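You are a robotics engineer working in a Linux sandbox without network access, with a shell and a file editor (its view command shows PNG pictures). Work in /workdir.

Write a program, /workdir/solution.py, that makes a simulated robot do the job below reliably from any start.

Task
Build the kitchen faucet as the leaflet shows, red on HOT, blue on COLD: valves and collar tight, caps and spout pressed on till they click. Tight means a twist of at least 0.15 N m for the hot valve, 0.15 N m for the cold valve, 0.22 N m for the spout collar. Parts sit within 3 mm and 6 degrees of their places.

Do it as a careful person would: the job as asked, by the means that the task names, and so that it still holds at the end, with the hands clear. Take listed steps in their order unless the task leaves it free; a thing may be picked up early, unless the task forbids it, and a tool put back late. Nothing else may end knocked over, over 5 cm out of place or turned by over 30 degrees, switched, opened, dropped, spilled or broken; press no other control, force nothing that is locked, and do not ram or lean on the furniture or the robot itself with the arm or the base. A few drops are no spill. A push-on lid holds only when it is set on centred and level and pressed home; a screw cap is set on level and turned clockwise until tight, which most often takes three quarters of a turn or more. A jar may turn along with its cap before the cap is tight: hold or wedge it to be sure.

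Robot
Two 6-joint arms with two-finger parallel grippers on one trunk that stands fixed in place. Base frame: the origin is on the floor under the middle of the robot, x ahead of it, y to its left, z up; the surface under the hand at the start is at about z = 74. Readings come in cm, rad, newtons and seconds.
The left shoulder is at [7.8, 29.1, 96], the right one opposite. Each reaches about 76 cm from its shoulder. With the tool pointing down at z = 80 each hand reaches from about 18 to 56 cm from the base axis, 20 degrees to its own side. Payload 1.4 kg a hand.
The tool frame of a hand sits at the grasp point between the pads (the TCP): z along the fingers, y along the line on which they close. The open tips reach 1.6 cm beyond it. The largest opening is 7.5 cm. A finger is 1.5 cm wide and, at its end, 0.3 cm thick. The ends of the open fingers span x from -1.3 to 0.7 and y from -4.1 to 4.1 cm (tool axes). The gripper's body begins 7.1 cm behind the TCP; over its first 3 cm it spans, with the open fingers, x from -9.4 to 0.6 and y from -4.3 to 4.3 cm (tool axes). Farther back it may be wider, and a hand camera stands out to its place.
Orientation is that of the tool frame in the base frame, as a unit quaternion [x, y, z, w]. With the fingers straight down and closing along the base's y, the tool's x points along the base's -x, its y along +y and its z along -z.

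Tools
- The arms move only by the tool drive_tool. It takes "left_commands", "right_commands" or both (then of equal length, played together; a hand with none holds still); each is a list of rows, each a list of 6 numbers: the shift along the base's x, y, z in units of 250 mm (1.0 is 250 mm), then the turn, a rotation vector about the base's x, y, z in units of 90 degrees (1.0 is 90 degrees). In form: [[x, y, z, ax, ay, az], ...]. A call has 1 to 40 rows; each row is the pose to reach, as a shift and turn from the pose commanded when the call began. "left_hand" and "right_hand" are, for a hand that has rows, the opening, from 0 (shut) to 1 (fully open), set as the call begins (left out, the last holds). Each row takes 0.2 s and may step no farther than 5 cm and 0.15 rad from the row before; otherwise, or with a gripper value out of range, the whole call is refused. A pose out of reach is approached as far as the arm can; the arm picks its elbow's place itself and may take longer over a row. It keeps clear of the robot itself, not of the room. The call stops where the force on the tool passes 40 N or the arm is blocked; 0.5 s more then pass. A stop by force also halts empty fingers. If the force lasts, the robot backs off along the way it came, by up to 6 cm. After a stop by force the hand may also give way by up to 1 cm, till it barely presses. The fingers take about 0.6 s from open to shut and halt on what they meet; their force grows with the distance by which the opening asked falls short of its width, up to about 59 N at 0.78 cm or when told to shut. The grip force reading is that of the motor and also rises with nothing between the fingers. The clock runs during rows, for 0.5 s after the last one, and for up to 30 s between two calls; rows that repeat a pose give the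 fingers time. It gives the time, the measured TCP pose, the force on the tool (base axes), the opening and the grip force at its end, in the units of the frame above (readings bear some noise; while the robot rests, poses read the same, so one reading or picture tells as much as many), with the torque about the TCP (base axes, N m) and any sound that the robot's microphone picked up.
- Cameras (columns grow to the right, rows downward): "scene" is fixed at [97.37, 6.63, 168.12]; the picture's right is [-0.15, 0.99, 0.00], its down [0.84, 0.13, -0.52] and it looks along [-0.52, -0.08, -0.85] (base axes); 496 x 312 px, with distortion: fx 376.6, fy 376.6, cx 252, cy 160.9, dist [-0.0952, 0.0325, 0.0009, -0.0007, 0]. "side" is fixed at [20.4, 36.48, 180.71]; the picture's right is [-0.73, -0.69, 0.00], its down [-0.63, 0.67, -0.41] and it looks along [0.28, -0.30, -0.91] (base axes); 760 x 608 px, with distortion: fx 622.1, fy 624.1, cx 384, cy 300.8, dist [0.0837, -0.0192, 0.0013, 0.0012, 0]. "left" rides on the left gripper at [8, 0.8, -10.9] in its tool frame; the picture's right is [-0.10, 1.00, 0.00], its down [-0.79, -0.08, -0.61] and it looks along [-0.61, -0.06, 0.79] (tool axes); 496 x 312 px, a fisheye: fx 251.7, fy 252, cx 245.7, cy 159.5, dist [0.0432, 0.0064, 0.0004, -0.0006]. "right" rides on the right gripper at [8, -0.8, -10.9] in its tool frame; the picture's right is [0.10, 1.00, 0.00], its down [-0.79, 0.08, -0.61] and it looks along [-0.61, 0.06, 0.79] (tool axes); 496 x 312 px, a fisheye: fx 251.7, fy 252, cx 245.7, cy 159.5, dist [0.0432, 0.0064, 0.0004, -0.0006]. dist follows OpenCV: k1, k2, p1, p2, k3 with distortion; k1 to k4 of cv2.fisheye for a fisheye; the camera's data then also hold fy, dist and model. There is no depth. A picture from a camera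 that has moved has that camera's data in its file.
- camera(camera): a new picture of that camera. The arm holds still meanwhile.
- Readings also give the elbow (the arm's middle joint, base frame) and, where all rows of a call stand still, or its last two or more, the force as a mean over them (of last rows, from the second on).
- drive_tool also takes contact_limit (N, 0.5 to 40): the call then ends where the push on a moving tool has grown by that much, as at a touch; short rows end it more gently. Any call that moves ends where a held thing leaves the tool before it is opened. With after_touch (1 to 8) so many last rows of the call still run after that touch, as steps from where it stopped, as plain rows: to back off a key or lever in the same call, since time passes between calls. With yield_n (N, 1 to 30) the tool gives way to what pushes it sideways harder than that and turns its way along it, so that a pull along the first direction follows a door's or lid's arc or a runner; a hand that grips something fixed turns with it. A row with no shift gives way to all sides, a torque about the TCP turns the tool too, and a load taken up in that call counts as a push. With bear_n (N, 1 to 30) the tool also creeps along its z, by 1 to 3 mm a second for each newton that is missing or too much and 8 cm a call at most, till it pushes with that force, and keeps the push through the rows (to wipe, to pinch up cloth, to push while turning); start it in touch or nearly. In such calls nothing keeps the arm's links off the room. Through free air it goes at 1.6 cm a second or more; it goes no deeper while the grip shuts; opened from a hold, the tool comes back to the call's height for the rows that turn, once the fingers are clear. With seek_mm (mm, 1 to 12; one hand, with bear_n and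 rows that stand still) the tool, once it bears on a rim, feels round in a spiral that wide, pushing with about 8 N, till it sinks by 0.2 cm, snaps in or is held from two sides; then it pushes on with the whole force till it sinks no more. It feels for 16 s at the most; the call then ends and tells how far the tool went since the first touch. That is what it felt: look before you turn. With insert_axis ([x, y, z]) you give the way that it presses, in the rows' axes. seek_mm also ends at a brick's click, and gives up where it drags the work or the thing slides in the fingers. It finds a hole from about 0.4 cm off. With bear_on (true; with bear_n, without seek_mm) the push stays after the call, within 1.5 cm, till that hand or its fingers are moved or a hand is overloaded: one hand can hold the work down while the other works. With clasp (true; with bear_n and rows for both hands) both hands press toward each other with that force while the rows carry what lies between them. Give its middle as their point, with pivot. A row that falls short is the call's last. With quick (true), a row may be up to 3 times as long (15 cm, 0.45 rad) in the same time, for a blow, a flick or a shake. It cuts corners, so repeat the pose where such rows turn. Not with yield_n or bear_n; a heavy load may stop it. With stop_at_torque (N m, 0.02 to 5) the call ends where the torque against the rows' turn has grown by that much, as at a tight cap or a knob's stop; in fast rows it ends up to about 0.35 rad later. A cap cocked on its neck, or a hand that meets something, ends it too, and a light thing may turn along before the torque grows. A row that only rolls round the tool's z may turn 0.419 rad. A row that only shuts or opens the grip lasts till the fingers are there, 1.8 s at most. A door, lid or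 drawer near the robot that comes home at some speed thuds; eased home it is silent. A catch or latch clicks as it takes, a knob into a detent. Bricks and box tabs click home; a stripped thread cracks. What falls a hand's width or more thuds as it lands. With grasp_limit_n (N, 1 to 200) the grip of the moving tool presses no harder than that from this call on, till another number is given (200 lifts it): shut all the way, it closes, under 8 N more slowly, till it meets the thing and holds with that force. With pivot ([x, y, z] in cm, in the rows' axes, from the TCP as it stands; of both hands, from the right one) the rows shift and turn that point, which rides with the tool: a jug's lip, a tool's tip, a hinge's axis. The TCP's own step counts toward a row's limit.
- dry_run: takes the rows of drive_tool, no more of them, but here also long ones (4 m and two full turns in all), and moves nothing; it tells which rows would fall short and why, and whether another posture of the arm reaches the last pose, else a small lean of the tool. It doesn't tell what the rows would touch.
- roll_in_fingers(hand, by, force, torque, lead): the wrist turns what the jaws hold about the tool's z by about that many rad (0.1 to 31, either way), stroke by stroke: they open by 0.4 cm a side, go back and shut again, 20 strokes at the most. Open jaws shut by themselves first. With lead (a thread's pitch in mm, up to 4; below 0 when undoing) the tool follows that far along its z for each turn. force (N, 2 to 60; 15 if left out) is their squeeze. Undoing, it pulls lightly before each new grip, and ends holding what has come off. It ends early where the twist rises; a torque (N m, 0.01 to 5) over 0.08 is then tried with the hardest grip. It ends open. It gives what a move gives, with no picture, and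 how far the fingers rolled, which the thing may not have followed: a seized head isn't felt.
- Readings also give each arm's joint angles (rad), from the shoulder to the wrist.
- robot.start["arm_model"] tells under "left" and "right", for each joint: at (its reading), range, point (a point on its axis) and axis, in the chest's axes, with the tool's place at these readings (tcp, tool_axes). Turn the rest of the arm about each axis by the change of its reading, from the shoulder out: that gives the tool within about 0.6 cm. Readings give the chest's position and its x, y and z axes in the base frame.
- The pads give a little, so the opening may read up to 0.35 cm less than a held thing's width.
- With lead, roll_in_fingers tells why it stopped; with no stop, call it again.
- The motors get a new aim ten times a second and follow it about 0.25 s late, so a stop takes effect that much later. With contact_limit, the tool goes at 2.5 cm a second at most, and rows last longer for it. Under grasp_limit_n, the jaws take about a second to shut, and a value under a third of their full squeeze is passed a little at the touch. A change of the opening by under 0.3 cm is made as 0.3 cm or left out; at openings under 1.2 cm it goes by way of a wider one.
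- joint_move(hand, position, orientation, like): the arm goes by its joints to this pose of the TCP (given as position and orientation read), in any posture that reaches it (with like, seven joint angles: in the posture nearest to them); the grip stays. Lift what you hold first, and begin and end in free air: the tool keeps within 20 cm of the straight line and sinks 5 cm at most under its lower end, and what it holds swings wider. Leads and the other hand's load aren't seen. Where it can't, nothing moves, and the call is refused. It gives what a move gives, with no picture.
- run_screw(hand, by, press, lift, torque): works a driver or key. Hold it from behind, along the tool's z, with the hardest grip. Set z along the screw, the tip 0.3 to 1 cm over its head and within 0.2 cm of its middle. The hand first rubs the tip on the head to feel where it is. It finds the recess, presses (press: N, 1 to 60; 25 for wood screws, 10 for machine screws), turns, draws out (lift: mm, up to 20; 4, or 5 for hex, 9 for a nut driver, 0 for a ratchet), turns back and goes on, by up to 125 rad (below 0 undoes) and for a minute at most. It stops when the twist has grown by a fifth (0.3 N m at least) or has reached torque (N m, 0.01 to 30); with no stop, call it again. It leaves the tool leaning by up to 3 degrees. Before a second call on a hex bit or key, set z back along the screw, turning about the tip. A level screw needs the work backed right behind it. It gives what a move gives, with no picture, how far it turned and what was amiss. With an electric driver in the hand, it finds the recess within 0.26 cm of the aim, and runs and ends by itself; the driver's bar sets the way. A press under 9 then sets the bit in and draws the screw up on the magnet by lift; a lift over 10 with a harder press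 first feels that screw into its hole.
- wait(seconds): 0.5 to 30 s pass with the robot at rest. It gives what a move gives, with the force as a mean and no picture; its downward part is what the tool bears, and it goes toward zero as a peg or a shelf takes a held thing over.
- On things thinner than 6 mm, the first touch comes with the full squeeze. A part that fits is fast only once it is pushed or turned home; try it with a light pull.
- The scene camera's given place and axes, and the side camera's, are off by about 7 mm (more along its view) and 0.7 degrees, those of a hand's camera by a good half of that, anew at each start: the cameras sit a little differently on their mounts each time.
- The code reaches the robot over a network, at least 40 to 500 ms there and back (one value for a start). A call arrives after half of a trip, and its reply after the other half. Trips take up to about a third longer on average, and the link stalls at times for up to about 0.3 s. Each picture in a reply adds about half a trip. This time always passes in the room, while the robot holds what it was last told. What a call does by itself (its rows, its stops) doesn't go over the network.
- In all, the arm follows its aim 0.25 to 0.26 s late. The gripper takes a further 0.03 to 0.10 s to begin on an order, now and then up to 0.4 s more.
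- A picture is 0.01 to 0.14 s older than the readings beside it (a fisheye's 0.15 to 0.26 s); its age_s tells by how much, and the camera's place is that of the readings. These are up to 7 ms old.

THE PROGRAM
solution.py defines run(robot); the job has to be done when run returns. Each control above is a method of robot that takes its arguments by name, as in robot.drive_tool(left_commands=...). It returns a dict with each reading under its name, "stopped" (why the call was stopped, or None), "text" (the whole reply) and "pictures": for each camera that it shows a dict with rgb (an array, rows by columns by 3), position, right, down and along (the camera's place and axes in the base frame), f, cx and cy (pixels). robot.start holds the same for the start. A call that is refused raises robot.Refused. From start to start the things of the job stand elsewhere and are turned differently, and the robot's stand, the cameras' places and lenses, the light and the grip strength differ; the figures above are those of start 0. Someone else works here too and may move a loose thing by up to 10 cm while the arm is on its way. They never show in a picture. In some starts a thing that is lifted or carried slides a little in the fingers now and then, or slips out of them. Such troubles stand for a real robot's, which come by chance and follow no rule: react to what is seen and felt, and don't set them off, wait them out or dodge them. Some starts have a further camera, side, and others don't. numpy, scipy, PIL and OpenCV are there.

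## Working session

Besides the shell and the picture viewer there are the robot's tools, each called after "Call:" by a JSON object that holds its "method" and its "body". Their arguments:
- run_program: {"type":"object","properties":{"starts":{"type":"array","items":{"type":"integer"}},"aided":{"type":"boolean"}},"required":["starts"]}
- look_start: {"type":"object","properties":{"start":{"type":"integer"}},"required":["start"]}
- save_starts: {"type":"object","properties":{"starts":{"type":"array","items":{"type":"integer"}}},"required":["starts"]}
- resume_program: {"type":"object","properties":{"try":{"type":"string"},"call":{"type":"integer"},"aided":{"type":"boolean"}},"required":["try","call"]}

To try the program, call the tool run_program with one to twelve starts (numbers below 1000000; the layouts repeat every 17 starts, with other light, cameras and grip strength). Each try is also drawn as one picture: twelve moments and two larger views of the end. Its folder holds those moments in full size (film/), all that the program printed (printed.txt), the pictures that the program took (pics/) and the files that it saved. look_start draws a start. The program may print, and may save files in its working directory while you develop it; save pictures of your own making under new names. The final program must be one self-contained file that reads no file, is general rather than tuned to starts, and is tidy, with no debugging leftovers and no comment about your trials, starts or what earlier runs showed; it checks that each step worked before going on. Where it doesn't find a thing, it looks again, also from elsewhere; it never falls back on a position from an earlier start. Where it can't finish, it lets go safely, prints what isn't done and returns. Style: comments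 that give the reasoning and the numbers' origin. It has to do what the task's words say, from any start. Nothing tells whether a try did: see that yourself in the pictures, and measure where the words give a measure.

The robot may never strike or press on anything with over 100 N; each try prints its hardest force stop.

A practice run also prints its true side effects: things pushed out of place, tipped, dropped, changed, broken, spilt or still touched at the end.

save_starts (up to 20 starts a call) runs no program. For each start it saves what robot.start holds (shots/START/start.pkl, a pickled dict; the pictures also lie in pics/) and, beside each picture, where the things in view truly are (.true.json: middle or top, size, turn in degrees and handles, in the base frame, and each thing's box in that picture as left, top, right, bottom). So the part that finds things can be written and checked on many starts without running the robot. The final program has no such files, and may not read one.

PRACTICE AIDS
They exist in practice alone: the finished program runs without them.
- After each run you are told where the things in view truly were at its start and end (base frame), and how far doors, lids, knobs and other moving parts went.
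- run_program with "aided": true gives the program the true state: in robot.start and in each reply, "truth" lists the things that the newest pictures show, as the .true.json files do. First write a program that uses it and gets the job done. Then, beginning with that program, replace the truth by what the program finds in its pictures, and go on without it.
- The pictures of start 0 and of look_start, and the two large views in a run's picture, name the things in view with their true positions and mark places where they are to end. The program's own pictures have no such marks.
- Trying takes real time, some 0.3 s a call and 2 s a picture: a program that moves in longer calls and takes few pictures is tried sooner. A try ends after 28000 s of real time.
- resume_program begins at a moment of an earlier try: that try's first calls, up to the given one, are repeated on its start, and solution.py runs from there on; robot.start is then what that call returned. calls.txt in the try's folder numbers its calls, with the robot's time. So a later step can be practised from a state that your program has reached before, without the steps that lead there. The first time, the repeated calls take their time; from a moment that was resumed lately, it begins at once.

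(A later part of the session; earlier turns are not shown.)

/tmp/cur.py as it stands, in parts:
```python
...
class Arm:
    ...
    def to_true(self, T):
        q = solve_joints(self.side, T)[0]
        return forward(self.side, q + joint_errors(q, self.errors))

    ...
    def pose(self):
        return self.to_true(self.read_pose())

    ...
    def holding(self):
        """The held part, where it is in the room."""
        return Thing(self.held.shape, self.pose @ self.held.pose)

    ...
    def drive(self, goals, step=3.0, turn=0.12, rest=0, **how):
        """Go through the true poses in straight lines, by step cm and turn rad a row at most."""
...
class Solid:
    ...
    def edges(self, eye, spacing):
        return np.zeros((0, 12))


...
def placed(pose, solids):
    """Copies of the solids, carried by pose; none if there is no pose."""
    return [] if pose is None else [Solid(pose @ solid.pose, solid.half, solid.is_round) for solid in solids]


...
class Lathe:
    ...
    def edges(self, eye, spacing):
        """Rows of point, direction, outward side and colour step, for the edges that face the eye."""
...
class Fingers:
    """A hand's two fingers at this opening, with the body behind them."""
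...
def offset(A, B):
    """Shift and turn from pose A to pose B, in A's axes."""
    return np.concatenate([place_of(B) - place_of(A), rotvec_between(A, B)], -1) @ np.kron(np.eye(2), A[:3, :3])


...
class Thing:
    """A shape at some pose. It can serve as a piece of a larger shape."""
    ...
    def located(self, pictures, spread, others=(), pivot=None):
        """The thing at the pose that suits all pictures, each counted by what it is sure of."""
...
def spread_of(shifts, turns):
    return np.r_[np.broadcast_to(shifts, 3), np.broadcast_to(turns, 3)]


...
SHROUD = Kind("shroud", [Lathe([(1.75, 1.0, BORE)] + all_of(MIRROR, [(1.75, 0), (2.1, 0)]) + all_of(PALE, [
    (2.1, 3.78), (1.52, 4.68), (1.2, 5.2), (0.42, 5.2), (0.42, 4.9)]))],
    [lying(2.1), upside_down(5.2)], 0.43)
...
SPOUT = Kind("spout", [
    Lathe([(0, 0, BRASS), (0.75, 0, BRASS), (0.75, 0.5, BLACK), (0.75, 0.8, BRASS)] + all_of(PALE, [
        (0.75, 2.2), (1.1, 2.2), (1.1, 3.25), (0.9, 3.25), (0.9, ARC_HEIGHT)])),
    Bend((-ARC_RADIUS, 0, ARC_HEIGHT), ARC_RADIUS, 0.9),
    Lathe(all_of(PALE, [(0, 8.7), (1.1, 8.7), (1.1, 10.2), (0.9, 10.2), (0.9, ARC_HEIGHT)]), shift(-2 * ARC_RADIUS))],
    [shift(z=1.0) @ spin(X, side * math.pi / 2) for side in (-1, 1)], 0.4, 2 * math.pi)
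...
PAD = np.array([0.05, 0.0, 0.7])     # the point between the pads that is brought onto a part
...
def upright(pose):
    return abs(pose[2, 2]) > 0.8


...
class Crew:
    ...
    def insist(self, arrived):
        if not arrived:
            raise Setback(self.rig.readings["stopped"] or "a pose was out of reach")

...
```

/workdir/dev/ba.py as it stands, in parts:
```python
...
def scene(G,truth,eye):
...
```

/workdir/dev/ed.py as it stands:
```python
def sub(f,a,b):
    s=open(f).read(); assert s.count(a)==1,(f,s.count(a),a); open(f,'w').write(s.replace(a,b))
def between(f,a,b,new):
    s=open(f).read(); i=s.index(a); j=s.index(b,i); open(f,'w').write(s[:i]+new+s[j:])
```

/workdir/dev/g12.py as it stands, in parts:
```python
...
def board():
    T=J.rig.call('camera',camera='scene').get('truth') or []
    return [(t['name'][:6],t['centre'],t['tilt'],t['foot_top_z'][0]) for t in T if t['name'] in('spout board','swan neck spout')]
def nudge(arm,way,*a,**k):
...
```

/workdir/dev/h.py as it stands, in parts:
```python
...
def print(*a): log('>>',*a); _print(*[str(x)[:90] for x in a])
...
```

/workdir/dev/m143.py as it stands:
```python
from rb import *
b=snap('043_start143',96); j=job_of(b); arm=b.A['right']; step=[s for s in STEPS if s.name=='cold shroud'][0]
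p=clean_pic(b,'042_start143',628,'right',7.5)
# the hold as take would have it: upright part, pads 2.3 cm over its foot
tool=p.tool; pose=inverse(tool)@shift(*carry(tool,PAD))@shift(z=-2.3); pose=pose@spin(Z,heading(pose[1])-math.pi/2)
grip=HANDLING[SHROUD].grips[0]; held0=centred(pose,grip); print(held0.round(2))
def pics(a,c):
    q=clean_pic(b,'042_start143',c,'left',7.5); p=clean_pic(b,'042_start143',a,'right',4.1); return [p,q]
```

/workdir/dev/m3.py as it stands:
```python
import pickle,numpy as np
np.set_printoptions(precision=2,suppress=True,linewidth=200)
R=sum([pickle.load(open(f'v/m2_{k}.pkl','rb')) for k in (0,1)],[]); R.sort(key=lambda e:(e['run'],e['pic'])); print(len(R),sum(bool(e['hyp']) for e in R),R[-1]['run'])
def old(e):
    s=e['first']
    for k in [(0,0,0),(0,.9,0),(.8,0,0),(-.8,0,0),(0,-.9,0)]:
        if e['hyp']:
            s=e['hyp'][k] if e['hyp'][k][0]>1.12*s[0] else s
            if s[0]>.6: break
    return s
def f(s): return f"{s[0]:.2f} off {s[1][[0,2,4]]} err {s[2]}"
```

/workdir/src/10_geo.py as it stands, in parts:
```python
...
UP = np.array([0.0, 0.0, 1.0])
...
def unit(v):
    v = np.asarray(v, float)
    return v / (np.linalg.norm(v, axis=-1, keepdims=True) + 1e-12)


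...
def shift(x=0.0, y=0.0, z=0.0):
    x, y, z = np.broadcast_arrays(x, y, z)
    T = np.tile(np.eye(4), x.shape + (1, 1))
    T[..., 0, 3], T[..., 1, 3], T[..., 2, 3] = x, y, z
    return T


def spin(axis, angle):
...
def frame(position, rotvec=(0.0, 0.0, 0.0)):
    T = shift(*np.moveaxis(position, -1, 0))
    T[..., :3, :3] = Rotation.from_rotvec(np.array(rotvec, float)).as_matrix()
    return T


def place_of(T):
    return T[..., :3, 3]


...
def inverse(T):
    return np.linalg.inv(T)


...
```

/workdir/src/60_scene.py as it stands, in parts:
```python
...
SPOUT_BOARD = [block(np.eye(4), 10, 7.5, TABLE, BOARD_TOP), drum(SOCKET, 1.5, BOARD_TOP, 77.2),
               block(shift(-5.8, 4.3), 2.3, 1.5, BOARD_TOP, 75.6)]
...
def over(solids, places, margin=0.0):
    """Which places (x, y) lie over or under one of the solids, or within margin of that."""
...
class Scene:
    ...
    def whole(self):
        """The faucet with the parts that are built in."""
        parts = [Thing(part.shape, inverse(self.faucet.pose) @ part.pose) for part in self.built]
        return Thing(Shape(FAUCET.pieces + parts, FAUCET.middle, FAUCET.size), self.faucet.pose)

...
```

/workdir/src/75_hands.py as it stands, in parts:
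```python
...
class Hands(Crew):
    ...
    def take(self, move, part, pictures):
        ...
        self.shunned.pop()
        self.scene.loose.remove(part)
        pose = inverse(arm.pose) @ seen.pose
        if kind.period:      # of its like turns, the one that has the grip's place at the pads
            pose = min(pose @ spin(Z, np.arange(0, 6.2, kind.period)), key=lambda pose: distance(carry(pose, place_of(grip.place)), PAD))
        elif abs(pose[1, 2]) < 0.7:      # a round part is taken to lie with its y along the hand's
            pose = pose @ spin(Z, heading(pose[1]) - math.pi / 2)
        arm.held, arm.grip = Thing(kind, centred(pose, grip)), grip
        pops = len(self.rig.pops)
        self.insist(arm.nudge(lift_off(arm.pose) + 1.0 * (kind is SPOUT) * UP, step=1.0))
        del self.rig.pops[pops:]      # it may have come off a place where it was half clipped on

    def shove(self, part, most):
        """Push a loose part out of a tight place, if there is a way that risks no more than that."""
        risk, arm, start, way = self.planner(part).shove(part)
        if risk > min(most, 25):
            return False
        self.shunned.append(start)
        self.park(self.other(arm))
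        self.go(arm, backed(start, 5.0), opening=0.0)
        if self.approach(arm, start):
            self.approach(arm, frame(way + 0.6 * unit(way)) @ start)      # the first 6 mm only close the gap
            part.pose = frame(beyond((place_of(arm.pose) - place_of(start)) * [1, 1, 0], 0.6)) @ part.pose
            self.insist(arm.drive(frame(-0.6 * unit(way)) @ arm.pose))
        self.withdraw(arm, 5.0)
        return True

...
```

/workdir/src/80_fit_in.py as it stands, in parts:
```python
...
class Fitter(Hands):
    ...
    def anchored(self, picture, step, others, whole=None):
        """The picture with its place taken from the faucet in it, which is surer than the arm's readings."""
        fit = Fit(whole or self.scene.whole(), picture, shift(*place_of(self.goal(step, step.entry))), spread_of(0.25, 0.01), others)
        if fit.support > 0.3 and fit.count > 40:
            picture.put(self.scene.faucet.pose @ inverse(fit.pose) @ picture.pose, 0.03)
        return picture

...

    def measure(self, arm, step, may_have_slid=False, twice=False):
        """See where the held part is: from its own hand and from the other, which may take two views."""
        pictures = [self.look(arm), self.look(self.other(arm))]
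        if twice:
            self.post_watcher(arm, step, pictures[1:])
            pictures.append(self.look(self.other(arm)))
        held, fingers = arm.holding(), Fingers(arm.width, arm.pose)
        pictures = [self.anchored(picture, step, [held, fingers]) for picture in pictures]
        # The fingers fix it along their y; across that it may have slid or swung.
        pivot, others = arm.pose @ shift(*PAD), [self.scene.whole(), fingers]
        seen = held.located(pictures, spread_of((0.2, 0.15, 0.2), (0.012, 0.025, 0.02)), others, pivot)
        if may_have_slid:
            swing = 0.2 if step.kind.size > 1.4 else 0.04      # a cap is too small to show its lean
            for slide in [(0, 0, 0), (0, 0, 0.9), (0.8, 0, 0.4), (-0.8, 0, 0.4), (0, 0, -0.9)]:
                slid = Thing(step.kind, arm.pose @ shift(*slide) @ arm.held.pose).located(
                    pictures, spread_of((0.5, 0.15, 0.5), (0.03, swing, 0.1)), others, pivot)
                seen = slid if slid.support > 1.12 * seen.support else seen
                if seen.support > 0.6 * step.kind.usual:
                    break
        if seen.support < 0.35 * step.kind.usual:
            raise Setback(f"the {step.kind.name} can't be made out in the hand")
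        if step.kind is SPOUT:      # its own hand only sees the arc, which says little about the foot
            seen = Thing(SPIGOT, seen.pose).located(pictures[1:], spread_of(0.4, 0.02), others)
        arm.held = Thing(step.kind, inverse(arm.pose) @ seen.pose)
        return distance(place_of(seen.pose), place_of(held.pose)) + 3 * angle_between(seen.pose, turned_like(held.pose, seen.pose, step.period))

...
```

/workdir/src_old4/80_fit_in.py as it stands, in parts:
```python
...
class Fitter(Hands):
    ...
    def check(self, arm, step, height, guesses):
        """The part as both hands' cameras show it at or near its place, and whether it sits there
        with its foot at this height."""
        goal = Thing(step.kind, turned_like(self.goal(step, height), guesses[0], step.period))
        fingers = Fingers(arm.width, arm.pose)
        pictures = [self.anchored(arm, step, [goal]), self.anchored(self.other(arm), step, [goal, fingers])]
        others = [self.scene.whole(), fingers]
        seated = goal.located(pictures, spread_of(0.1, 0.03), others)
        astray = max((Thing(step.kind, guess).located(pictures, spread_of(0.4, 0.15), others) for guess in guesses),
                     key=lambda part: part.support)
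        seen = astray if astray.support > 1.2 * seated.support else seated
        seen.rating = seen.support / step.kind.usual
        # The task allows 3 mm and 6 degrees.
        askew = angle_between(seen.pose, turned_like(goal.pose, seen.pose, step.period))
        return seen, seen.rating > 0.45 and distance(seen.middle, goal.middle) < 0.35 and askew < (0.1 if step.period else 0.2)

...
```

```bash
cd /workdir && python3 - <<'E'
exec(open('dev/m3.py').read())
def new(e):
    s=e['first']; H=e['hyp']
    if H:
        s=H[0,0,0] if H[0,0,0][0]>1.12*s[0] else s
        if s[0]<.85:
            n=max((v for k,v in H.items() if 'cap' not in e['kind'] or k[2]==0),key=lambda v:v[0])
            s=n if n[0]>1.3*s[0] else s
    return s
for e in R:
    o,n=old(e),new(e)
    if o is not n and '029_start42' not in e['run']: print(e['run'],e['pic'],e['kind'],'OLD',f(o),'NEW',f(n))
print()
for e in R:
    n=new(e)
    if n[0]<.62 or (n[2] is not None and np.abs(n[2]).max()>.55): print(e['run'],e['pic'],e['kind'],f(n),[(round(float(a),2),b) for a,b in n[3]])
E
```

```text
255 193 043_start143
029_start40 136 seal OLD 0.86 off [-0.76  0.09  0.42] err [-0.01 -0.09 -0.07] NEW 0.92 off [-0.74  0.12  0.43] err [-0.01 -0.1  -0.1 ]
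031_start65 161 hot cap OLD 0.64 off [ 0.65 -0.21 -0.  ] err [ 0.03 -0.1  -0.19] NEW 0.56 off [ 0.63 -0.23 -0.  ] err [ 0.03 -0.1  -0.16]
031_start70 76 hot valve OLD 0.67 off [-0.05 -0.04  0.  ] err [ 0.04 -0.03  0.11] NEW 0.59 off [-0.05 -0.05 -0.01] err [ 0.06 -0.03  0.12]
031_start74 126 cold cap OLD 0.67 off [ 0.07 -0.13 -0.01] err [-0.11  0.01  0.05] NEW 0.56 off [ 0.03 -0.02  0.  ] err [-0.02 -0.02 -0.02]
032_start78 207 seal OLD 0.81 off [-0.38  0.08  0.34] err [-0.04  0.21 -0.01] NEW 0.82 off [-0.33  0.1   0.34] err [-0.04  0.18 -0.04]
035_start97 120 handle OLD 0.72 off [-0.75  0.19 -0.01] err [1.37 0.43 0.23] NEW 0.76 off [-0.51  0.26 -0.01] err [1.14 0.39 0.11]
035_start97 137 handle OLD 0.87 off [-0.7  -0.1  -0.05] err [1.25 0.38 0.52] NEW 0.90 off [-0.72 -0.07 -0.05] err [1.27 0.38 0.48]
040_start90 60 spout OLD 0.65 off [ 0.02  0.36 -0.02] err [-0.01  0.29 -1.12] NEW 1.16 off [-1.07  0.23 -0.07] err [-0.15 -0.03 -0.1 ]
040_start90 63 spout OLD 0.68 off [-0.11  0.48 -0.02] err [-0.05  0.55 -1.24] NEW 1.11 off [-1.47  0.06 -0.04] err [-0.01 -0.13  0.03]
040_start90 72 spout OLD 0.77 off [-0.45 -0.35  0.11] err [ 0.53  1.15 -0.3 ] NEW 1.14 off [-1.33  0.25  0.19] err [ 0.01 -0.06  0.04]

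028_start21 180 cold cap 0.61 off [-0.08 -0.11 -0.  ] err [-0.08  0.01  0.03] [(0.27, 37), (0.46, 22)]
028_start26 127 cold cap 0.62 off [0.1  0.03 0.  ] err [-0.06 -0.06 -0.06] [(0.3, 49), (0.43, 23)]
028_start27 48 washer 0.58 off [ 0.04 -0.02  0.  ] err [-0.    0.01  0.16] [(0.31, 74), (0.36, 45)]
028_start28 76 hot valve 0.62 off [ 0.07 -0.1  -0.  ] err [0.03 0.06 0.13] [(0.28, 187), (0.38, 102)]
028_start28 78 hot valve 0.61 off [-0.01 -0.01  0.02] err [ 0.01 -0.02  0.09] [(0.27, 172), (0.37, 100)]
028_start29 35 washer 0.58 off [ 0.   -0.02 -0.  ] err [ 0.04 -0.01  0.17] [(0.32, 84), (0.34, 48)]
028_start29 51 hot valve 0.61 off [ 0.09 -0.06  0.01] err [ 0.03 -0.03  0.16] [(0.31, 188), (0.31, 102)]
028_start32 68 cold valve 0.61 off [-0.01 -0.05  0.  ] err [0.02 0.03 0.21] [(0.33, 160), (0.28, 94)]
029_start33 56 hot valve 0.60 off [-0.02 -0.03  0.  ] err [ 0.03 -0.01  0.1 ] [(0.3, 186), (0.32, 95)]
029_start33 113 hot cap 0.58 off [0.18 0.26 0.01] err [-0.01 -0.03  0.11] [(0.52, 52), (0.37, 34)]
029_start37 51 hot valve 0.61 off [ 0.58 -0.14  0.01] err [0.04 0.06 0.15] [(0.27, 195), (0.39, 101)]
029_start37 53 hot valve 0.57 off [-0.03 -0.07 -0.  ] err [0.02 0.04 0.19] [(0.25, 189), (0.37, 102)]
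029_start41 134 hot cap 0.50 off [ 0.03  0.01 -0.  ] err [-0.09  0.16  0.14] [(0.32, 42), (0.55, 25)]
029_start42 56 hot valve 0.61 off [-0.01 -0.02  0.02] err [ 0.05 -0.04  0.14] [(0.34, 160), (0.26, 97)]
029_start42 358 spout 0.77 off [ 1.31 -0.6   0.23] err [ 0.17 -1.71 -0.23] [(0.36, 327), (0.34, 207), (0.19, 186)]
029_start42 361 spout 0.71 off [ 0.63 -0.54 -0.11] err [-0.08 -1.51 -0.55] [(0.25, 284), (0.25, 180), (0.36, 227)]
029_start46 51 hot valve 0.61 off [ 0.02 -0.12  0.01] err [0.11 0.01 0.14] [(0.26, 191), (0.41, 102)]
029_start46 53 hot valve 0.58 off [-0.01 -0.05 -0.  ] err [0.01 0.01 0.15] [(0.27, 191), (0.36, 100)]
029_start46 110 hot cap 0.54 off [0.03 0.02 0.01] err [ 0.04 -0.01 -0.06] [(0.5, 49), (0.29, 23)]
029_start46 121 cold cap 0.56 off [-0.02  0.03  0.01] err [ 0.01  0.03 -0.02] [(0.26, 61), (0.44, 22)]
031_start65 161 hot cap 0.56 off [ 0.63 -0.23 -0.  ] err [ 0.03 -0.1  -0.16] [(0.37, 42), (0.67, 18)]
031_start67 151 hot cap 0.52 off [0.26 0.23 0.02] err [ 0.07 -0.06  0.  ] [(0.42, 43), (0.4, 26)]
031_start70 76 hot valve 0.59 off [-0.05 -0.05 -0.01] err [ 0.06 -0.03  0.12] [(0.3, 160), (0.31, 100)]
031_start70 166 cold cap 0.61 off [ 0.01 -0.01  0.  ] err [-0.01  0.02 -0.13] [(0.42, 39), (0.22, 22)]
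031_start74 124 cold cap 0.62 off [ 0.18  0.37 -0.  ] err [ 0.   -0.05 -0.04] [(0.32, 53), (0.39, 25)]
031_start74 126 cold cap 0.56 off [ 0.03 -0.02  0.  ] err [-0.02 -0.02 -0.02] [(0.27, 56), (0.41, 24)]
032_start75 147 cold valve 0.60 off [ 0.23 -0.17  0.01] err [ 0.23 -0.13  0.18] [(0.32, 199), (0.27, 96)]
032_start75 149 cold valve 0.59 off [ 0.02 -0.06  0.01] err [ 0.14 -0.04  0.02] [(0.32, 193), (0.26, 93)]
032_start76 46 washer 0.53 off [ 0.06 -0.13  0.05] err [0.04 0.   0.02] [(0.33, 65), (0.15, 10)]
032_start76 69 cold valve 0.59 off [-0.07 -0.04  0.02] err [ 0.   -0.    0.14] [(0.28, 179), (0.33, 96)]
032_start77 76 hot valve 0.62 off [ 0.01 -0.08  0.  ] err [-0.03 -0.01  0.07] [(0.31, 194), (0.33, 101)]
032_start78 106 cold valve 0.61 off [0.12 0.03 0.03] err [0.02 0.01 0.14] [(0.33, 190), (0.27, 100)]
032_start78 108 cold valve 0.59 off [-0.03  0.01  0.01] err [ 0.08 -0.02  0.07] [(0.3, 187), (0.3, 99)]
032_start80 92 hot valve 0.61 off [0.07 0.11 0.02] err [ 0.03 -0.01  0.09] [(0.29, 165), (0.34, 109)]
032_start84 56 hot valve 0.60 off [ 0.   -0.05 -0.01] err [ 0.05 -0.01  0.07] [(0.3, 190), (0.33, 94)]
032_start86 205 hot cap 0.56 off [-0.21  0.04 -0.  ] err [ 0.   -0.14 -0.04] [(0.43, 48), (0.5, 22)]
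035_start87 56 hot valve 0.61 off [ 0.01 -0.01  0.  ] err [ 0.08 -0.    0.11] [(0.32, 163), (0.31, 99)]
035_start89 132 cold cap 0.58 off [-0.01 -0.01  0.  ] err [-0.    0.05 -0.07] [(0.42, 40), (0.15, 21)]
035_start91 187 hot cap 0.52 off [-0.15  0.16  0.  ] err [ 0.08 -0.07 -0.03] [(0.47, 42), (0.33, 29)]
035_start92 120 hot cap 0.55 off [0.08 0.07 0.  ] err [-0.07 -0.09 -0.07] [(0.52, 42), (0.31, 24)]
035_start94 121 hot cap 0.59 off [-0.09  0.23  0.  ] err [ 0.05 -0.03 -0.1 ] [(0.53, 40), (0.38, 25)]
035_start95 91 cold valve 0.60 off [0.12 0.05 0.03] err [0.04 0.06 0.14] [(0.32, 168), (0.27, 100)]
035_start95 93 cold valve 0.56 off [ 0.03  0.01 -0.01] err [0.08 0.05 0.14] [(0.29, 168), (0.29, 100)]
035_start97 120 handle 0.76 off [-0.51  0.26 -0.01] err [1.14 0.39 0.11] [(0.38, 326), (0.09, 108), (0.23, 127)]
035_start97 137 handle 0.90 off [-0.72 -0.07 -0.05] err [1.27 0.38 0.48] [(0.4, 333), (0.14, 84)]
036_start102 102 cold valve 0.59 off [-0.    0.02  0.02] err [0.06 0.01 0.12] [(0.31, 195), (0.28, 96)]
036_start106 200 hot cap 0.62 off [ 0.54  0.25 -0.  ] err [ 0.06  0.07 -0.09] [(0.47, 46), (0.55, 23)]
036_start108 229 hot cap 0.55 off [ 0.37 -0.19 -0.  ] err [ 0.12 -0.   -0.15] [(0.4, 42), (0.54, 22)]
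036_start109 171 hot cap 0.47 off [ 0.08 -0.01 -0.01] err [-0.02  0.18  0.12] [(0.39, 44), (0.34, 24)]
040_start89 40 spout 0.87 off [ 0.64 -0.29  0.04] err [ 0.04  1.06 -0.09] [(0.35, 322), (0.43, 210), (0.26, 194)]
040_start89 43 spout 0.98 off [ 0.1  -0.43 -0.03] err [ 0.03  0.67 -0.06] [(0.31, 294), (0.36, 192), (0.52, 251)]
040_start89 46 spout 0.98 off [0.2  0.02 0.  ] err [-0.02  0.62 -0.04] [(0.33, 293), (0.45, 262), (0.4, 202)]
040_start90 75 spout 0.76 off [-0.09  0.27  0.01] err [ 0.57  0.82 -0.34] [(0.33, 306), (0.24, 204), (0.33, 213)]
041_start93 88 spout 0.88 off [-0.37  0.61 -0.03] err [ 0.42 -0.85 -0.07] [(0.27, 357), (0.38, 224), (0.47, 213)]
041_start93 91 spout 0.77 off [ 0.28  0.17 -0.02] err [-0.13 -0.92 -0.11] [(0.26, 362), (0.4, 209), (0.31, 224)]
041_start93 94 spout 0.77 off [-0.54  0.03 -0.05] err [ 0.1  -0.86 -0.02] [(0.3, 347), (0.25, 225), (0.39, 228)]
041_start93 97 spout 0.95 off [0.18 0.32 0.01] err [ 0.12 -0.63 -0.17] [(0.31, 361), (0.43, 211), (0.45, 238)]
041_start93 100 spout 0.93 off [-0.05  0.09 -0.  ] err [ 0.13 -0.63 -0.13] [(0.31, 361), (0.43, 233), (0.43, 209)]
043_start135 74 hot valve 0.61 off [-0.03 -0.09  0.01] err [ 0.08 -0.05  0.18] [(0.29, 183), (0.37, 93)]
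043_start135 181 collar 1.00 off [ 0.11 -0.15  0.01] err [ 0.59 -0.08  0.06] [(0.48, 224), (0.21, 121)]
```

```bash
cd /workdir && cp -r src src_old16 && python3 - <<'E'
exec(open('dev/ed.py').read())
import inspect
f='src/80_fit_in.py'
s=open(f).read()
a=s.index("        # The fingers fix it along their y; across that it may have slid or swung.")
b=s.index("        if seen.support < 0.35 * step.kind.usual:")
s=s[:a]+"        seen = self.found_in_hand(arm, pictures, may_have_slid)\n"+s[b:]
a=s.index("    def measure(self, arm, step")
s=s[:a]+'''    def found_in_hand(self, arm, pictures, may_have_slid):
        """The held part as the pictures show it. The fingers fix it along their y; across that it may have slid or swung."""
        held, pivot, others = arm.holding(), arm.pose @ shift(*PAD), [self.scene.whole(), Fingers(arm.width, arm.pose)]
        swings = (0.0, -0.3, 0.3) if held.shape.size > 1.4 else (0.0,)      # a cap is too small to show its lean

        def slid(x, z, swing):
            guess = Thing(held.shape, pivot @ shift(x, 0, z) @ spin(Y, swing) @ inverse(pivot) @ held.pose)
            return guess.located(pictures, spread_of((0.5, 0.15, 0.5), (0.03, 0.2 if any(swings) else 0.04, 0.1)), others, pivot)

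        seen = held.located(pictures, spread_of((0.2, 0.15, 0.2), (0.012, 0.025, 0.02)), others, pivot)
        if may_have_slid:
            near = slid(0.0, 0.0, 0.0)
            seen = near if near.support > 1.12 * seen.support else seen
        # Even a wrong pose finds two thirds of the usual edges. Of many guesses, the best has to win by more.
        if seen.support < 0.85 * held.shape.usual:
            far = max(itertools.starmap(slid, itertools.product((0.0, -0.9, 0.9), np.arange(-2, 3) * 0.9, swings)),
                      key=lambda part: part.support)
            seen = far if far.support > 1.3 * seen.support else seen
        return seen

'''+s[a:]
open(f,'w').write(s)
f='src/75_hands.py'
s=open(f).read()
s=s.replace('''        pops = len(self.rig.pops)
        self.insist(arm.nudge(lift_off''','''        if kind is SPOUT and upright(seen.pose):
            self.lean_inward(arm)
        pops = len(self.rig.pops)
        self.insist(arm.nudge(lift_off''')
s=s.replace('''    def shove(self, part, most):''','''    def lean_inward(self, arm):
        """Lean the spout in its socket toward the middle of its board, by more than the arm may be
        askew. Leaning the other way, it would jam there and lift the board."""
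        foot = place_of(arm.holding().pose) + UP
        about = 0.045 * unit(np.cross(UP, place_of(self.scene.spout_board) - foot))
        self.insist(arm.drive(frame(foot, about) @ shift(*-foot) @ arm.to_true(arm.aim), step=1.0))

    def shove(self, part, most):''')
open(f,'w').write(s)
E
grep -n "def frame" -A8 src/10_geo.py; grep -n "def unit" -A3 src/10_geo.py; sed -n 195,240p src/60_scene.py | cut -c1-200; sed -n '/def measure/,/^    # ---/p' src/80_fit_in.py
```

```text
48:def frame(position, rotvec=(0.0, 0.0, 0.0)):
49-    T = shift(*np.moveaxis(position, -1, 0))
50-    T[..., :3, :3] = Rotation.from_rotvec(np.array(rotvec, float)).as_matrix()
51-    return T
52-
53-
54-def place_of(T):
55-    return T[..., :3, 3]
56-
22:def unit(v):
23-    v = np.asarray(v, float)
24-    return v / (np.linalg.norm(v, axis=-1, keepdims=True) + 1e-12)
25-

    def table_span(self):
        return carry(self.faucet.pose, [(-29, -50, 0), (32, 50, 0)])[:, :2]

    def find_boards(self, pictures, least):
        """Find the boards anew where their patterns score at least that; in full view they score about 0.85.
        Returns the overview of the table, and which of its places the leaflet may be at."""
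        steps = self.on_faucet(FAUCET_STEPS)
        view = Overview(pictures, *self.table_span(), trust=lambda eye, points: ~hidden(eye, points, steps))
        free = over(self.on_faucet([TABLE_TOP]), view.grid, -3) & ~over(steps, view.grid, 3)
        self.spout_board = view.best(board_pattern(SPOUT_BOARD), HALF_TURN, free, least, self.spout_board)
        free &= ~over(placed(self.spout_board, SPOUT_BOARD), view.grid, 3)
        self.valve_board = view.best(board_pattern(VALVE_BOARD), HALF_TURN, free, least, self.valve_board)
        return view, free & over(self.on_faucet([block(shift(26.0), 20, 50, 0, 1)]), view.grid)

    def find_fixtures(self, pictures):
        view, free = self.find_boards(pictures, 0.5)
        self.leaflet = view.best(LEAFLET_PATTERN, HALF_TURN / 2, free, 0.6, self.leaflet)

    def guesses(self, pictures, kinds, span, most):
        """Parts at rest in the places whose colours suit each kind best."""
        view = Overview(pictures, *span, ground=self.ground, trust=self.trust)
        table = self.on_faucet([TABLE_TOP])
        anywhere = over(table, view.grid, 0.5) & ~over(self.on_faucet(FAUCET_PIPES), view.grid, 0.5)
        anywhere &= np.min([np.linalg.norm(view.grid - arm_base(side)[:2], axis=-1) for side in SIDES.values()], axis=0) < 72
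        # The faucet's metal and the table's edges suit many a pattern.
        anywhere = anywhere * np.where(over(self.on_faucet([DECK, FAUCET_BRACKETS]), view.grid, 1.0) | ~over(table, view.grid, -1.0), 0.5, 1.0)
        guesses = []
        for kind in dict.fromkeys(kinds):
            # The leaflet's edge looks like chrome, but no chrome part's middle comes that close to it.
            odds = anywhere * ~over(placed(self.leaflet, UNDER_LEAFLET), view.grid, -1.0 if kind in COLOURS else 0.4 * np.ptp(kind.body[:, 1]))
            for rest, pattern in kind.patterns:
                yaws = kind.yaws(rest)
                scores = np.array([view.match(pattern, yaw) for yaw in yaws]) * odds
                best = scores.max(0)
                peaks = np.argwhere((best == ndimage.maximum_filter(best, 17)) & (best > 0.08))
                for i, j in sorted(peaks.tolist(), key=lambda peak: -best[tuple(peak)])[:most]:
                    place = shift(*view.grid[i, j], view.ground[i, j]) @ spin(Z, yaws[scores[:, i, j].argmax()])
                    guesses.append(Thing(kind, place @ rest))
        if SPOUT in kinds and self.spout_board is not None:     # its chrome hardly shows, but its socket is known
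            guesses += [Thing(SPOUT, self.spout_board @ spin(Z, yaw) @ raised(SOCKET, BOARD_TOP)) for yaw in (0, math.pi)]
        return guesses

    def strays(self, pictures, kinds, span):
        """Parts that lie on something or lean against it in any way. Seen from several sides, only the
        room that they fill has their colours in every picture. The spout has no colour, but is slender and pale."""
    def measure(self, arm, step, may_have_slid=False, twice=False):
        """See where the held part is: from its own hand and from the other, which may take two views."""
        pictures = [self.look(arm), self.look(self.other(arm))]
        if twice:
            self.post_watcher(arm, step, pictures[1:])
            pictures.append(self.look(self.other(arm)))
        held, fingers = arm.holding(), Fingers(arm.width, arm.pose)
        pictures = [self.anchored(picture, step, [held, fingers]) for picture in pictures]
        seen = self.found_in_hand(arm, pictures, may_have_slid)
        if seen.support < 0.35 * step.kind.usual:
            raise Setback(f"the {step.kind.name} can't be made out in the hand")
        if step.kind is SPOUT:      # its own hand only sees the arc, which says little about the foot
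            seen = Thing(SPIGOT, seen.pose).located(pictures[1:], spread_of(0.4, 0.02), others)
        arm.held = Thing(step.kind, inverse(arm.pose) @ seen.pose)
        return distance(place_of(seen.pose), place_of(held.pose)) + 3 * angle_between(seen.pose, turned_like(held.pose, seen.pose, step.period))

    # -------------------------------------------------------------- putting in
```

```bash
cd /workdir && python3 - <<'E'
exec(open('dev/ed.py').read())
f='src/80_fit_in.py'
s=open(f).read()
s=s.replace('''    def found_in_hand(self, arm, pictures, may_have_slid):
        """The held part as the pictures show it. The fingers fix it along their y; across that it may have slid or swung."""
        held, pivot, others = arm.holding(), arm.pose @ shift(*PAD), [self.scene.whole(), Fingers(arm.width, arm.pose)]
''','''    def found_in_hand(self, arm, pictures, others, may_have_slid):
        """The held part as the pictures show it. The fingers fix it along their y; across that it may have slid or swung."""
        held, pivot = arm.holding(), arm.pose @ shift(*PAD)
''')
s=s.replace('''        seen = self.found_in_hand(arm, pictures, may_have_slid)
''','''        others = [self.scene.whole(), fingers]
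        seen = self.found_in_hand(arm, pictures, others, may_have_slid)
''')
open(f,'w').write(s)
f='src/75_hands.py'
s=open(f).read()
s=s.replace('''        if kind is SPOUT and upright(seen.pose):
''','''        if kind is SPOUT and upright(seen.pose) and over(placed(self.scene.spout_board, SPOUT_BOARD), place_of(seen.pose)[None])[0]:
''')
open(f,'w').write(s)
E
sed -n '/^def over/,/^$/p' src/60_scene.py; grep -n "def placed" -A4 src/*.py; python3 - <<'E'
exec(open('dev/m143.py').read())
for a,c in ((641,643),(646,648),(658,660),(663,665)):
    P=pics(a,c); arm.held=Thing(SHROUD,held0); held,fingers=arm.holding(),Fingers(arm.width,arm.pose)
    P=[j.anchored(p,step,[held,fingers]) for p in P]; t=time.time()
    s=j.found_in_hand(arm,P,[j.scene.whole(),fingers],True); pivot=arm.pose@shift(*PAD)
    print(a,s.support,offset(pivot,s.pose@inverse(held.pose)@pivot),time.time()-t)
print(over(placed(None,SPOUT_BOARD),np.zeros((1,3))))
E
```

```text
def over(solids, places, margin=0.0):
    """Which places (x, y) lie over or under one of the solids, or within margin of that."""
    points = np.concatenate([places[..., :2], 0 * places[..., :1]], -1)
    result = np.zeros(places.shape[:-1], bool)
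    for solid in solids:
        result |= Solid(solid.pose, (*solid.half[:2], 1000), solid.is_round).gap(points) < margin
    return result

def overlap(one, two):
    """Whether two parts would fill the same room."""
    return any(b.contains(carry(a.pose, a.shape.body[::7])).mean() > 0.08 for a, b in ((one, two), (two, one))) \
        or distance(one.middle, two.middle) < 1.2
src/30_plan.py:37:def placed(pose, solids):
src/30_plan.py-38-    """Copies of the solids, carried by pose; none if there is no pose."""
src/30_plan.py-39-    return [] if pose is None else [Solid(pose @ solid.pose, solid.half, solid.is_round) for solid in solids]
src/30_plan.py-40-
src/30_plan.py-41-
[[-0.99  0.    0.14 -0.27]
 [ 0.    1.   -0.    0.  ]
 [-0.14 -0.   -0.99  2.98]
 [ 0.    0.    0.    1.  ]]
641 0.5456093034016049 [-1.09  0.52  2.22 -0.01 -0.28 -0.02] 4.450262069702148
646 0.596599049027997 [-1.09  0.4   2.03 -0.01 -0.29 -0.02] 4.327894926071167
658 0.5341302785864445 [-0.82 -0.24  2.24 -0.   -0.29 -0.06] 3.9867653846740723
663 0.5809552800187164 [-0.98  0.28  2.12 -0.   -0.29 -0.06] 4.136625528335571
[False]
```

```bash
cd /workdir && sed -n 808,845p runs/042_start143/calls.txt | tr '\n' ';'; cat runs/042_start143/printed.txt; cat > solution.py <<'E'
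import numpy as np
def run(robot):
    print(robot.start['text'][:1500])
    for dz in (0.5,1.0,2.0):
        r=robot.drive_tool(right_commands=[[0,0,dz/25,0,0,0]]*2)
        print('UP',dz,r['stopped'],r['right_position'],r['right_force'],r['right_joint angles'],[l for l in r['text'].split('\n') if 'reach' in l or 'heard' in l])
    for c in ('right','left','scene'): robot.camera(camera=c)
E
```

```text
808 1209.1 s drive_tool;809 1210.1 s drive_tool;810 1211.1 s drive_tool;811 1212.3 s drive_tool;812 1213.1 s drive_tool;813 1214.3 s drive_tool;814 1215.3 s drive_tool;815 1216.2 s drive_tool;816 1220.5 s drive_tool;817 1221.3 s drive_tool;818 1222.1 s drive_tool;819 1223.0 s drive_tool;820 1223.8 s drive_tool;821 1224.7 s drive_tool;822 1225.5 s drive_tool;823 1226.4 s drive_tool;824 1227.2 s drive_tool;825 1228.1 s drive_tool;826 1228.9 s drive_tool;827 1229.8 s drive_tool;828 1230.6 s drive_tool;829 1231.5 s drive_tool;830 1232.3 s drive_tool;831 1233.1 s drive_tool;832 1233.9 s drive_tool;833 1234.9 s drive_tool;834 1235.8 s drive_tool;835 1236.6 s drive_tool;836 1237.5 s drive_tool;837 1238.3 s drive_tool;838 1239.3 s drive_tool;839 1240.2 s drive_tool;840 1241.0 s drive_tool;Setback: stopped in row 3 (left hand): the held thing left the tool; the commanded pose is now the measured one
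Setback: stopped in row 2 (right hand): the force on the tool passed its limit at 40 N (the readings are from after the stop); the commanded pose is now the measured one
Setback: a pose was out of reach
Setback: a pose was out of reach
Setback: a pose was out of reach
Setback: a pose was out of reach
Setback: a pose was out of reach
Setback: a pose was out of reach
Giving up: it went wrong too often
Not done: cold shroud, hot handle, cold handle, hot cap, cold cap, seal, collar, spout
```

Call:
{"method": "resume_program", "body": {"try": "042_start143", "call": 817}}

```text
start 143: the program ran to its end; ended at 1224 s after 6 calls; force stops 1, the hardest at 40 N; side effects: mixer shroud is still touched; mixer valve cold is still touched; picture: runs/045_start143/film.png
truly, at the start (base frame, cm): jumper washer middle [33.4, 24.8, 75.4], turned 8.0 degrees; valve shroud middle [22.2, 10.2, 76.6], turned 2.0 degrees; cross handle middle [51.5, -15.0, 74.8], turned -171.0 degrees; jumper washer middle [31.8, 14.6, 75.4], turned -60.0 degrees; valve shroud middle [32.8, 36.4, 76.6], turned 98.0 degrees; cross handle middle [31.6, -36.7, 74.8], turned 120.0 degrees; spout seal middle [25.3, -23.2, 74.2], turned 2.0 degrees; hot valve middle [39.6, 13.6, 75.3], turned -172.0 degrees; hot index cap middle [19.8, -29.2, 74.8], turned -9.0 degrees; cold valve middle [24.5, 33.4, 75.3], turned 115.0 degrees; cold index cap middle [33.6, 7.2, 74.8], turned -135.0 degrees; spout collar middle [33.0, -2.5, 75.7], turned 41.0 degrees; swan neck spout middle [51.5, -39.1, 83.5], turned -90.0 degrees; valve board middle [46.5, 24.0, 75.2], turned -90.0 degrees; spout board middle [50.7, -36.1, 75.6], turned -90.0 degrees
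truly, at the end (base frame, cm): jumper washer middle [43.5, 5.2, 80.2], turned -7.0 degrees; valve shroud middle [40.4, -13.9, 85.5], turned 19.0 degrees; cross handle middle [26.0, 2.3, 74.8], turned -89.0 degrees; jumper washer middle [43.5, -15.2, 80.2], turned -107.0 degrees; valve shroud middle [43.6, 5.1, 81.0], turned 67.0 degrees; cross handle middle [31.6, -36.7, 74.8], turned 120.0 degrees; spout seal middle [25.3, -23.2, 74.2], turned 2.0 degrees; hot valve middle [43.5, 5.2, 82.8], turned -105.0 degrees; hot index cap middle [19.8, -29.2, 74.8], turned -9.0 degrees; cold valve middle [43.5, -15.2, 82.8], turned 135.0 degrees; cold index cap middle [33.6, 7.2, 74.8], turned -135.0 degrees; spout collar middle [33.0, -2.5, 75.7], turned 41.0 degrees; swan neck spout middle [51.5, -39.1, 83.5], turned -90.0 degrees; spout board middle [50.7, -36.1, 75.6], turned -90.0 degrees; valve board middle [46.5, 24.0, 75.2], turned -90.0 degrees; faucet leaflet middle [70.2, 10.1, 87.3], turned -101.0 degrees
clock: 1221.3
left_position: [23.44, 33.29, 102.35]
left_orientation: [-0.01, 0.999, -0.008, 0.044]
left_force: [-1.0, 0.3, -1.5]
left_ft_torque: [0.0, 0.01, 0.03]
left_gripper_width: 7.5
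left_grasp_force: 0.1
left_joint angles: [-0.178, -0.253, 0.0, 1.859, 1.452, 1.539, -0.155]
left_elbow: [1.51, 29.2, 121.6]
right_position: [41.35, -15.01, 88.14]
right_orientation: [-0.644, 0.735, 0.193, -0.088]
right_force: [0.4, 0.6, -0.6]
right_ft_torque: [0.01, 0.0, 0.0]
right_gripper_width: 4.1
right_grasp_force: 55.0
right_joint angles: [0.372, 0.888, 0.0, 0.993, 1.567, 1.271, -1.114]
right_elbow: [26.99, -21.8, 112.6]
right hand out of reach, approached as far as the arm can: row 1 (row 1: joint 4 at its end (1 is at the shoulder); short by 1.5 cm and 0.0 rad)
right joints allow a turn about the tool's z of: [0.0, 0.0]
chest position: [0.0, -0.0, 96.01]
chest axes: [[1.0, 0.0, 0.0], [0.0, 1.0, 0.0], [0.0, 0.0, 1.0]]
head pan, tilt: [-0.131, 1.096]
stops so far: 1, the hardest at 40 N
UP 0.5 None [41.36, -15.01, 88.14] [0.8, 0.9, -0.8] [0.372, 0.888, 0.0, 0.993, 1.567, 1.271, -1.114] ['right hand out of reach, approached as far as the arm can: row 1 (row 1: joint 4 at its end (1 is at the shoulder); short by 0.5 cm and 0.0 rad)']
UP 1.0 None [41.36, -15.01, 88.14] [0.8, 0.8, -0.5] [0.372, 0.888, 0.0, 0.993, 1.567, 1.271, -1.114] ['right hand out of reach, approached as far as the arm can: row 1 (row 1: joint 4 at its end (1 is at the shoulder); short by 1.0 cm and 0.0 rad)']
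UP 2.0 None [41.36, -15.01, 88.14] [0.3, 0.4, -0.7] [0.372, 0.888, 0.0, 0.993, 1.567, 1.271, -1.114] ['right hand out of reach, approached as far as the arm can: row 1 (row 1: joint 4 at its end (1 is at the shoulder); short by 1.9 cm and 0.0 rad)']
```

```bash
cd /workdir && sed -n '/^def strain/,$p' src/30_plan.py; grep -h "out of reach" runs/0[34]*/log.txt | cut -c1-220 | sed 's/^\[[^]]*\]//' | sed 's/row [0-9]*/row/g; s/short by.*//' | sort | uniq -c | sort -rn | head -20; cat runs/03[79]*/printed.txt runs/042*/printed.txt | cut -c1-60 | sed 's/row [0-9]*/row/' | sort | uniq -c | sort -rn
```

```text
def strain(arm, poses, opening, solids, margin=1.2):
    """What speaks against each pose: 0 if all is margin away, some units if tight, infinite if out of reach."""
    room = arm.room(poses)
    cost = np.full(room.shape, np.inf)
    able = room > 0.04
    gap = gaps(arm, poses[able], opening, solids)
    cost[able] = ((np.maximum(margin - gap, 0) ** 2).sum(1) + 20 * np.maximum(0.3 - gap, 0).sum(1)
                  + 10 * np.maximum(0.3 - room[able], 0) ** 2)
    return cost


def detours(arm, start, goal, laden):
    """Lists of poses that a way from start to goal may pass, the plainest first."""
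    def lifted(T, height, reach=99):
        out = place_of(T)[:2] - arm_base(arm.side)[:2]
        return shift(*-unit(out) * max(0.0, np.linalg.norm(out) - reach), max(0.0, height - T[2, 3])) @ T

    # Up, across and down; where that isn't enough, the arm is drawn in and the hand drawn back as well.
    for back, reach, height in itertools.product((0.0, 6.0), (99, 40, 28), (0, 81, 85, 89, 93, 98, 104, 112)):
        first, last = backed(start, back), backed(goal, back)
        yield [first, lifted(first, height, reach), lifted(last, height, reach), last]
    # A load may also go round things, and stay low till it is near its goal.
    halfway = forward(arm.side, solve_joints(arm.side, np.array([start, goal]))[0].mean(0))
    across = np.cross(UP, place_of(goal) - place_of(start))
    for aside, height in itertools.product((0.0, 0.15, -0.15, 0.3, -0.3, 0.5, -0.5) * laden, start[2, 3] + np.array([0, 2, 4, 6.5, 9])):
        middle = halfway.copy()
        middle[:3, 3] = np.r_[((place_of(start) + place_of(goal)) / 2 + aside * across)[:2], height]
        back = (place_of(middle) - place_of(goal)) * [1, 1, 0]
        near = shift(*unit(back) * min(np.linalg.norm(back), 11.0)) @ goal
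        end = [raised(near, height - goal[2, 3]), near] if height < goal[2, 3] - 2 else [lifted(goal, height)]
        yield [lifted(start, height), middle] + end


def route(arm, start, goal, solids, load=None, hazard=None):
    """Poses from start to goal along the first detour that is clear, or else the clearest one,
    and how much room is lacking on it (cm). Between its corners the joints turn evenly.
    With a load, the detours are tried in the order of their hazard(places of the load)."""
    ends, limits = solve_joints(arm.side, np.array([start, goal]))[0], (JOINT_RANGE + [0.1, -0.1]).T
    limits[0, 2] = FOREARM_BEND + 0.45      # at full stretch the arm lags far, and its force can't be reckoned

    def within_limits(q):
        low, high = limits + joint_errors(q, arm.errors)
        low, high = np.minimum(low, ends.min(0)), np.maximum(high, ends.max(0))
        # Shoulder and wrist make up for a further bend of the elbow, so that the hand only draws in.
        return np.clip(q + max(low[2] - q[2], 0.0) * np.array([0, -0.5, 1, -0.5, 0, 0]), low, high)

    def way(detour):
        corners = [ends[0], *map(within_limits, solve_joints(arm.side, np.array(detour))[0]), ends[1]]
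        legs = [np.linspace(a, b, 2 + int(np.abs(b - a).max() / 0.04))[1:] for a, b in zip(corners, corners[1:])]
        return forward(arm.side, np.concatenate(legs))

    ways, best = map(way, detours(arm, start, goal, load is not None)), None
    if load is not None:
        ways = sorted(ways, key=lambda poses: hazard(carry(poses, [load[:, :3].mean(0)])[:, 0]))
    for poses in ways:
        gap = gaps(arm, np.r_[poses, [start, goal]], arm.opening, solids, load)
        # The ends may be tight; the need for room grows with the distance from them.
        needs = [np.minimum(tight, 0.5) + 0.3 * (np.linalg.norm(place_of(poses) - place_of(T), axis=1)
                                                 + 10 * angle_between(T, poses))[:, None] for T, tight in zip((start, goal), gap[-2:])]
        lack = (np.minimum(np.minimum(*needs), 2.2) - gap[:-2]).max()
        lack += 5 * max(0.0, (np.minimum(gap[-2:].min(0), 0.4) - gap[:-2]).max() - 0.2)      # a touch is worse still
        if best is None or lack < best[1] - 0.1:
            best = poses, lack
        if lack < 0.1:
            break
    return thinned(start, best[0]), best[1]


def thinned(start, poses):
    """Leave out poses while the steps stay under 3.4 cm and 0.135 rad, which one row can do."""
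    kept, last = [], start
    for pose, following in zip(poses, poses[1:]):
        if distance(place_of(last), place_of(following)) > 3.4 or angle_between(last, following) > 0.135:
            kept.append(pose)
            last = pose
    return np.array(kept + [poses[-1]])
     11  >> Setback: the spout is out of reach
      7     ! None right hand out of reach, approached as far as the arm can: row (row: the arm would meet the robot's body; 
      6  >> Setback: the handle is out of reach
      6  >> Setback: the collar is out of reach
      5     set_down SETBACK a pose was out of reach
      4  dev FAIL a pose was out of reach
      4  >> Setback: the seal is out of reach
      4     ! None right hand out of reach, approached as far as the arm can: row (row: joint 4 at its end (1 is at the shoulder); 
      3     ! None left hand out of reach, approached as far as the arm can: row (row: the arm would meet the robot's body; 
      2     ! None right hand out of reach, approached as far as the arm can: row (row: the arm would meet the other arm; 
      2     ! None left hand out of reach, approached as far as the arm can: row (row: joint 4 at its end (1 is at the shoulder); 
      1  >> Setback: the washer is out of reach
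      1  >> Setback: the shroud is out of reach
      1  >> Setback: a pose was out of reach
      1     take SETBACK a pose was out of reach
      1     lay_aside SETBACK a pose was out of reach
      1     ! None left hand out of reach, approached as far as the arm can: row (row: the arm would meet the other arm; 
     32 The faucet is built.
      6 Setback: the cold valve doesn't sit well
      6 Setback: a pose was out of reach
      4 Setback: the washer isn't where it was
      4 Setback: stopped in row (left hand): the held thing left 
      3 Setback: the fingers met something on their way to the handl
      3 Setback: stopped in row (right hand): the held thing left 
      3 Setback: stopped in row (left hand): the held thing left t
      2 Setback: the washer doesn't show where it should
      2 Setback: the shroud doesn't show where it should
      2 Setback: the hot valve is out of reach
      2 Setback: the hot valve doesn't show where it should
      2 Setback: the handle doesn't show where it should
      2 Setback: the fingers met something on their way to the cold 
      2 Setback: stopped in row (right hand): the held thing left
      2 Giving up: it went wrong too often
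      1 Setback: the spout doesn't sit well
      1 Setback: the shroud isn't where it was
      1 Setback: the hot washer doesn't sit well
      1 Setback: the hot washer doesn't go in
      1 Setback: the hot cap doesn't sit well
      1 Setback: the fingers didn't catch the seal
      1 Setback: the cold valve isn't where it was
      1 Setback: the cold valve doesn't show where it should
      1 Setback: the cold shroud doesn't go in
      1 Setback: the cold cap doesn't sit well
      1 Setback: stopped in row (right hand): the force on the too
      1 Not done: spout
      1 Not done: hot valve, cold valve, hot shroud, cold shroud, ho
      1 Not done: cold valve, hot shroud, cold shroud, hot handle, c
      1 Not done: cold shroud, hot handle, cold handle, hot cap, col
      1 Giving up: no spout was found
      1 Giving up: no hot valve was found
```

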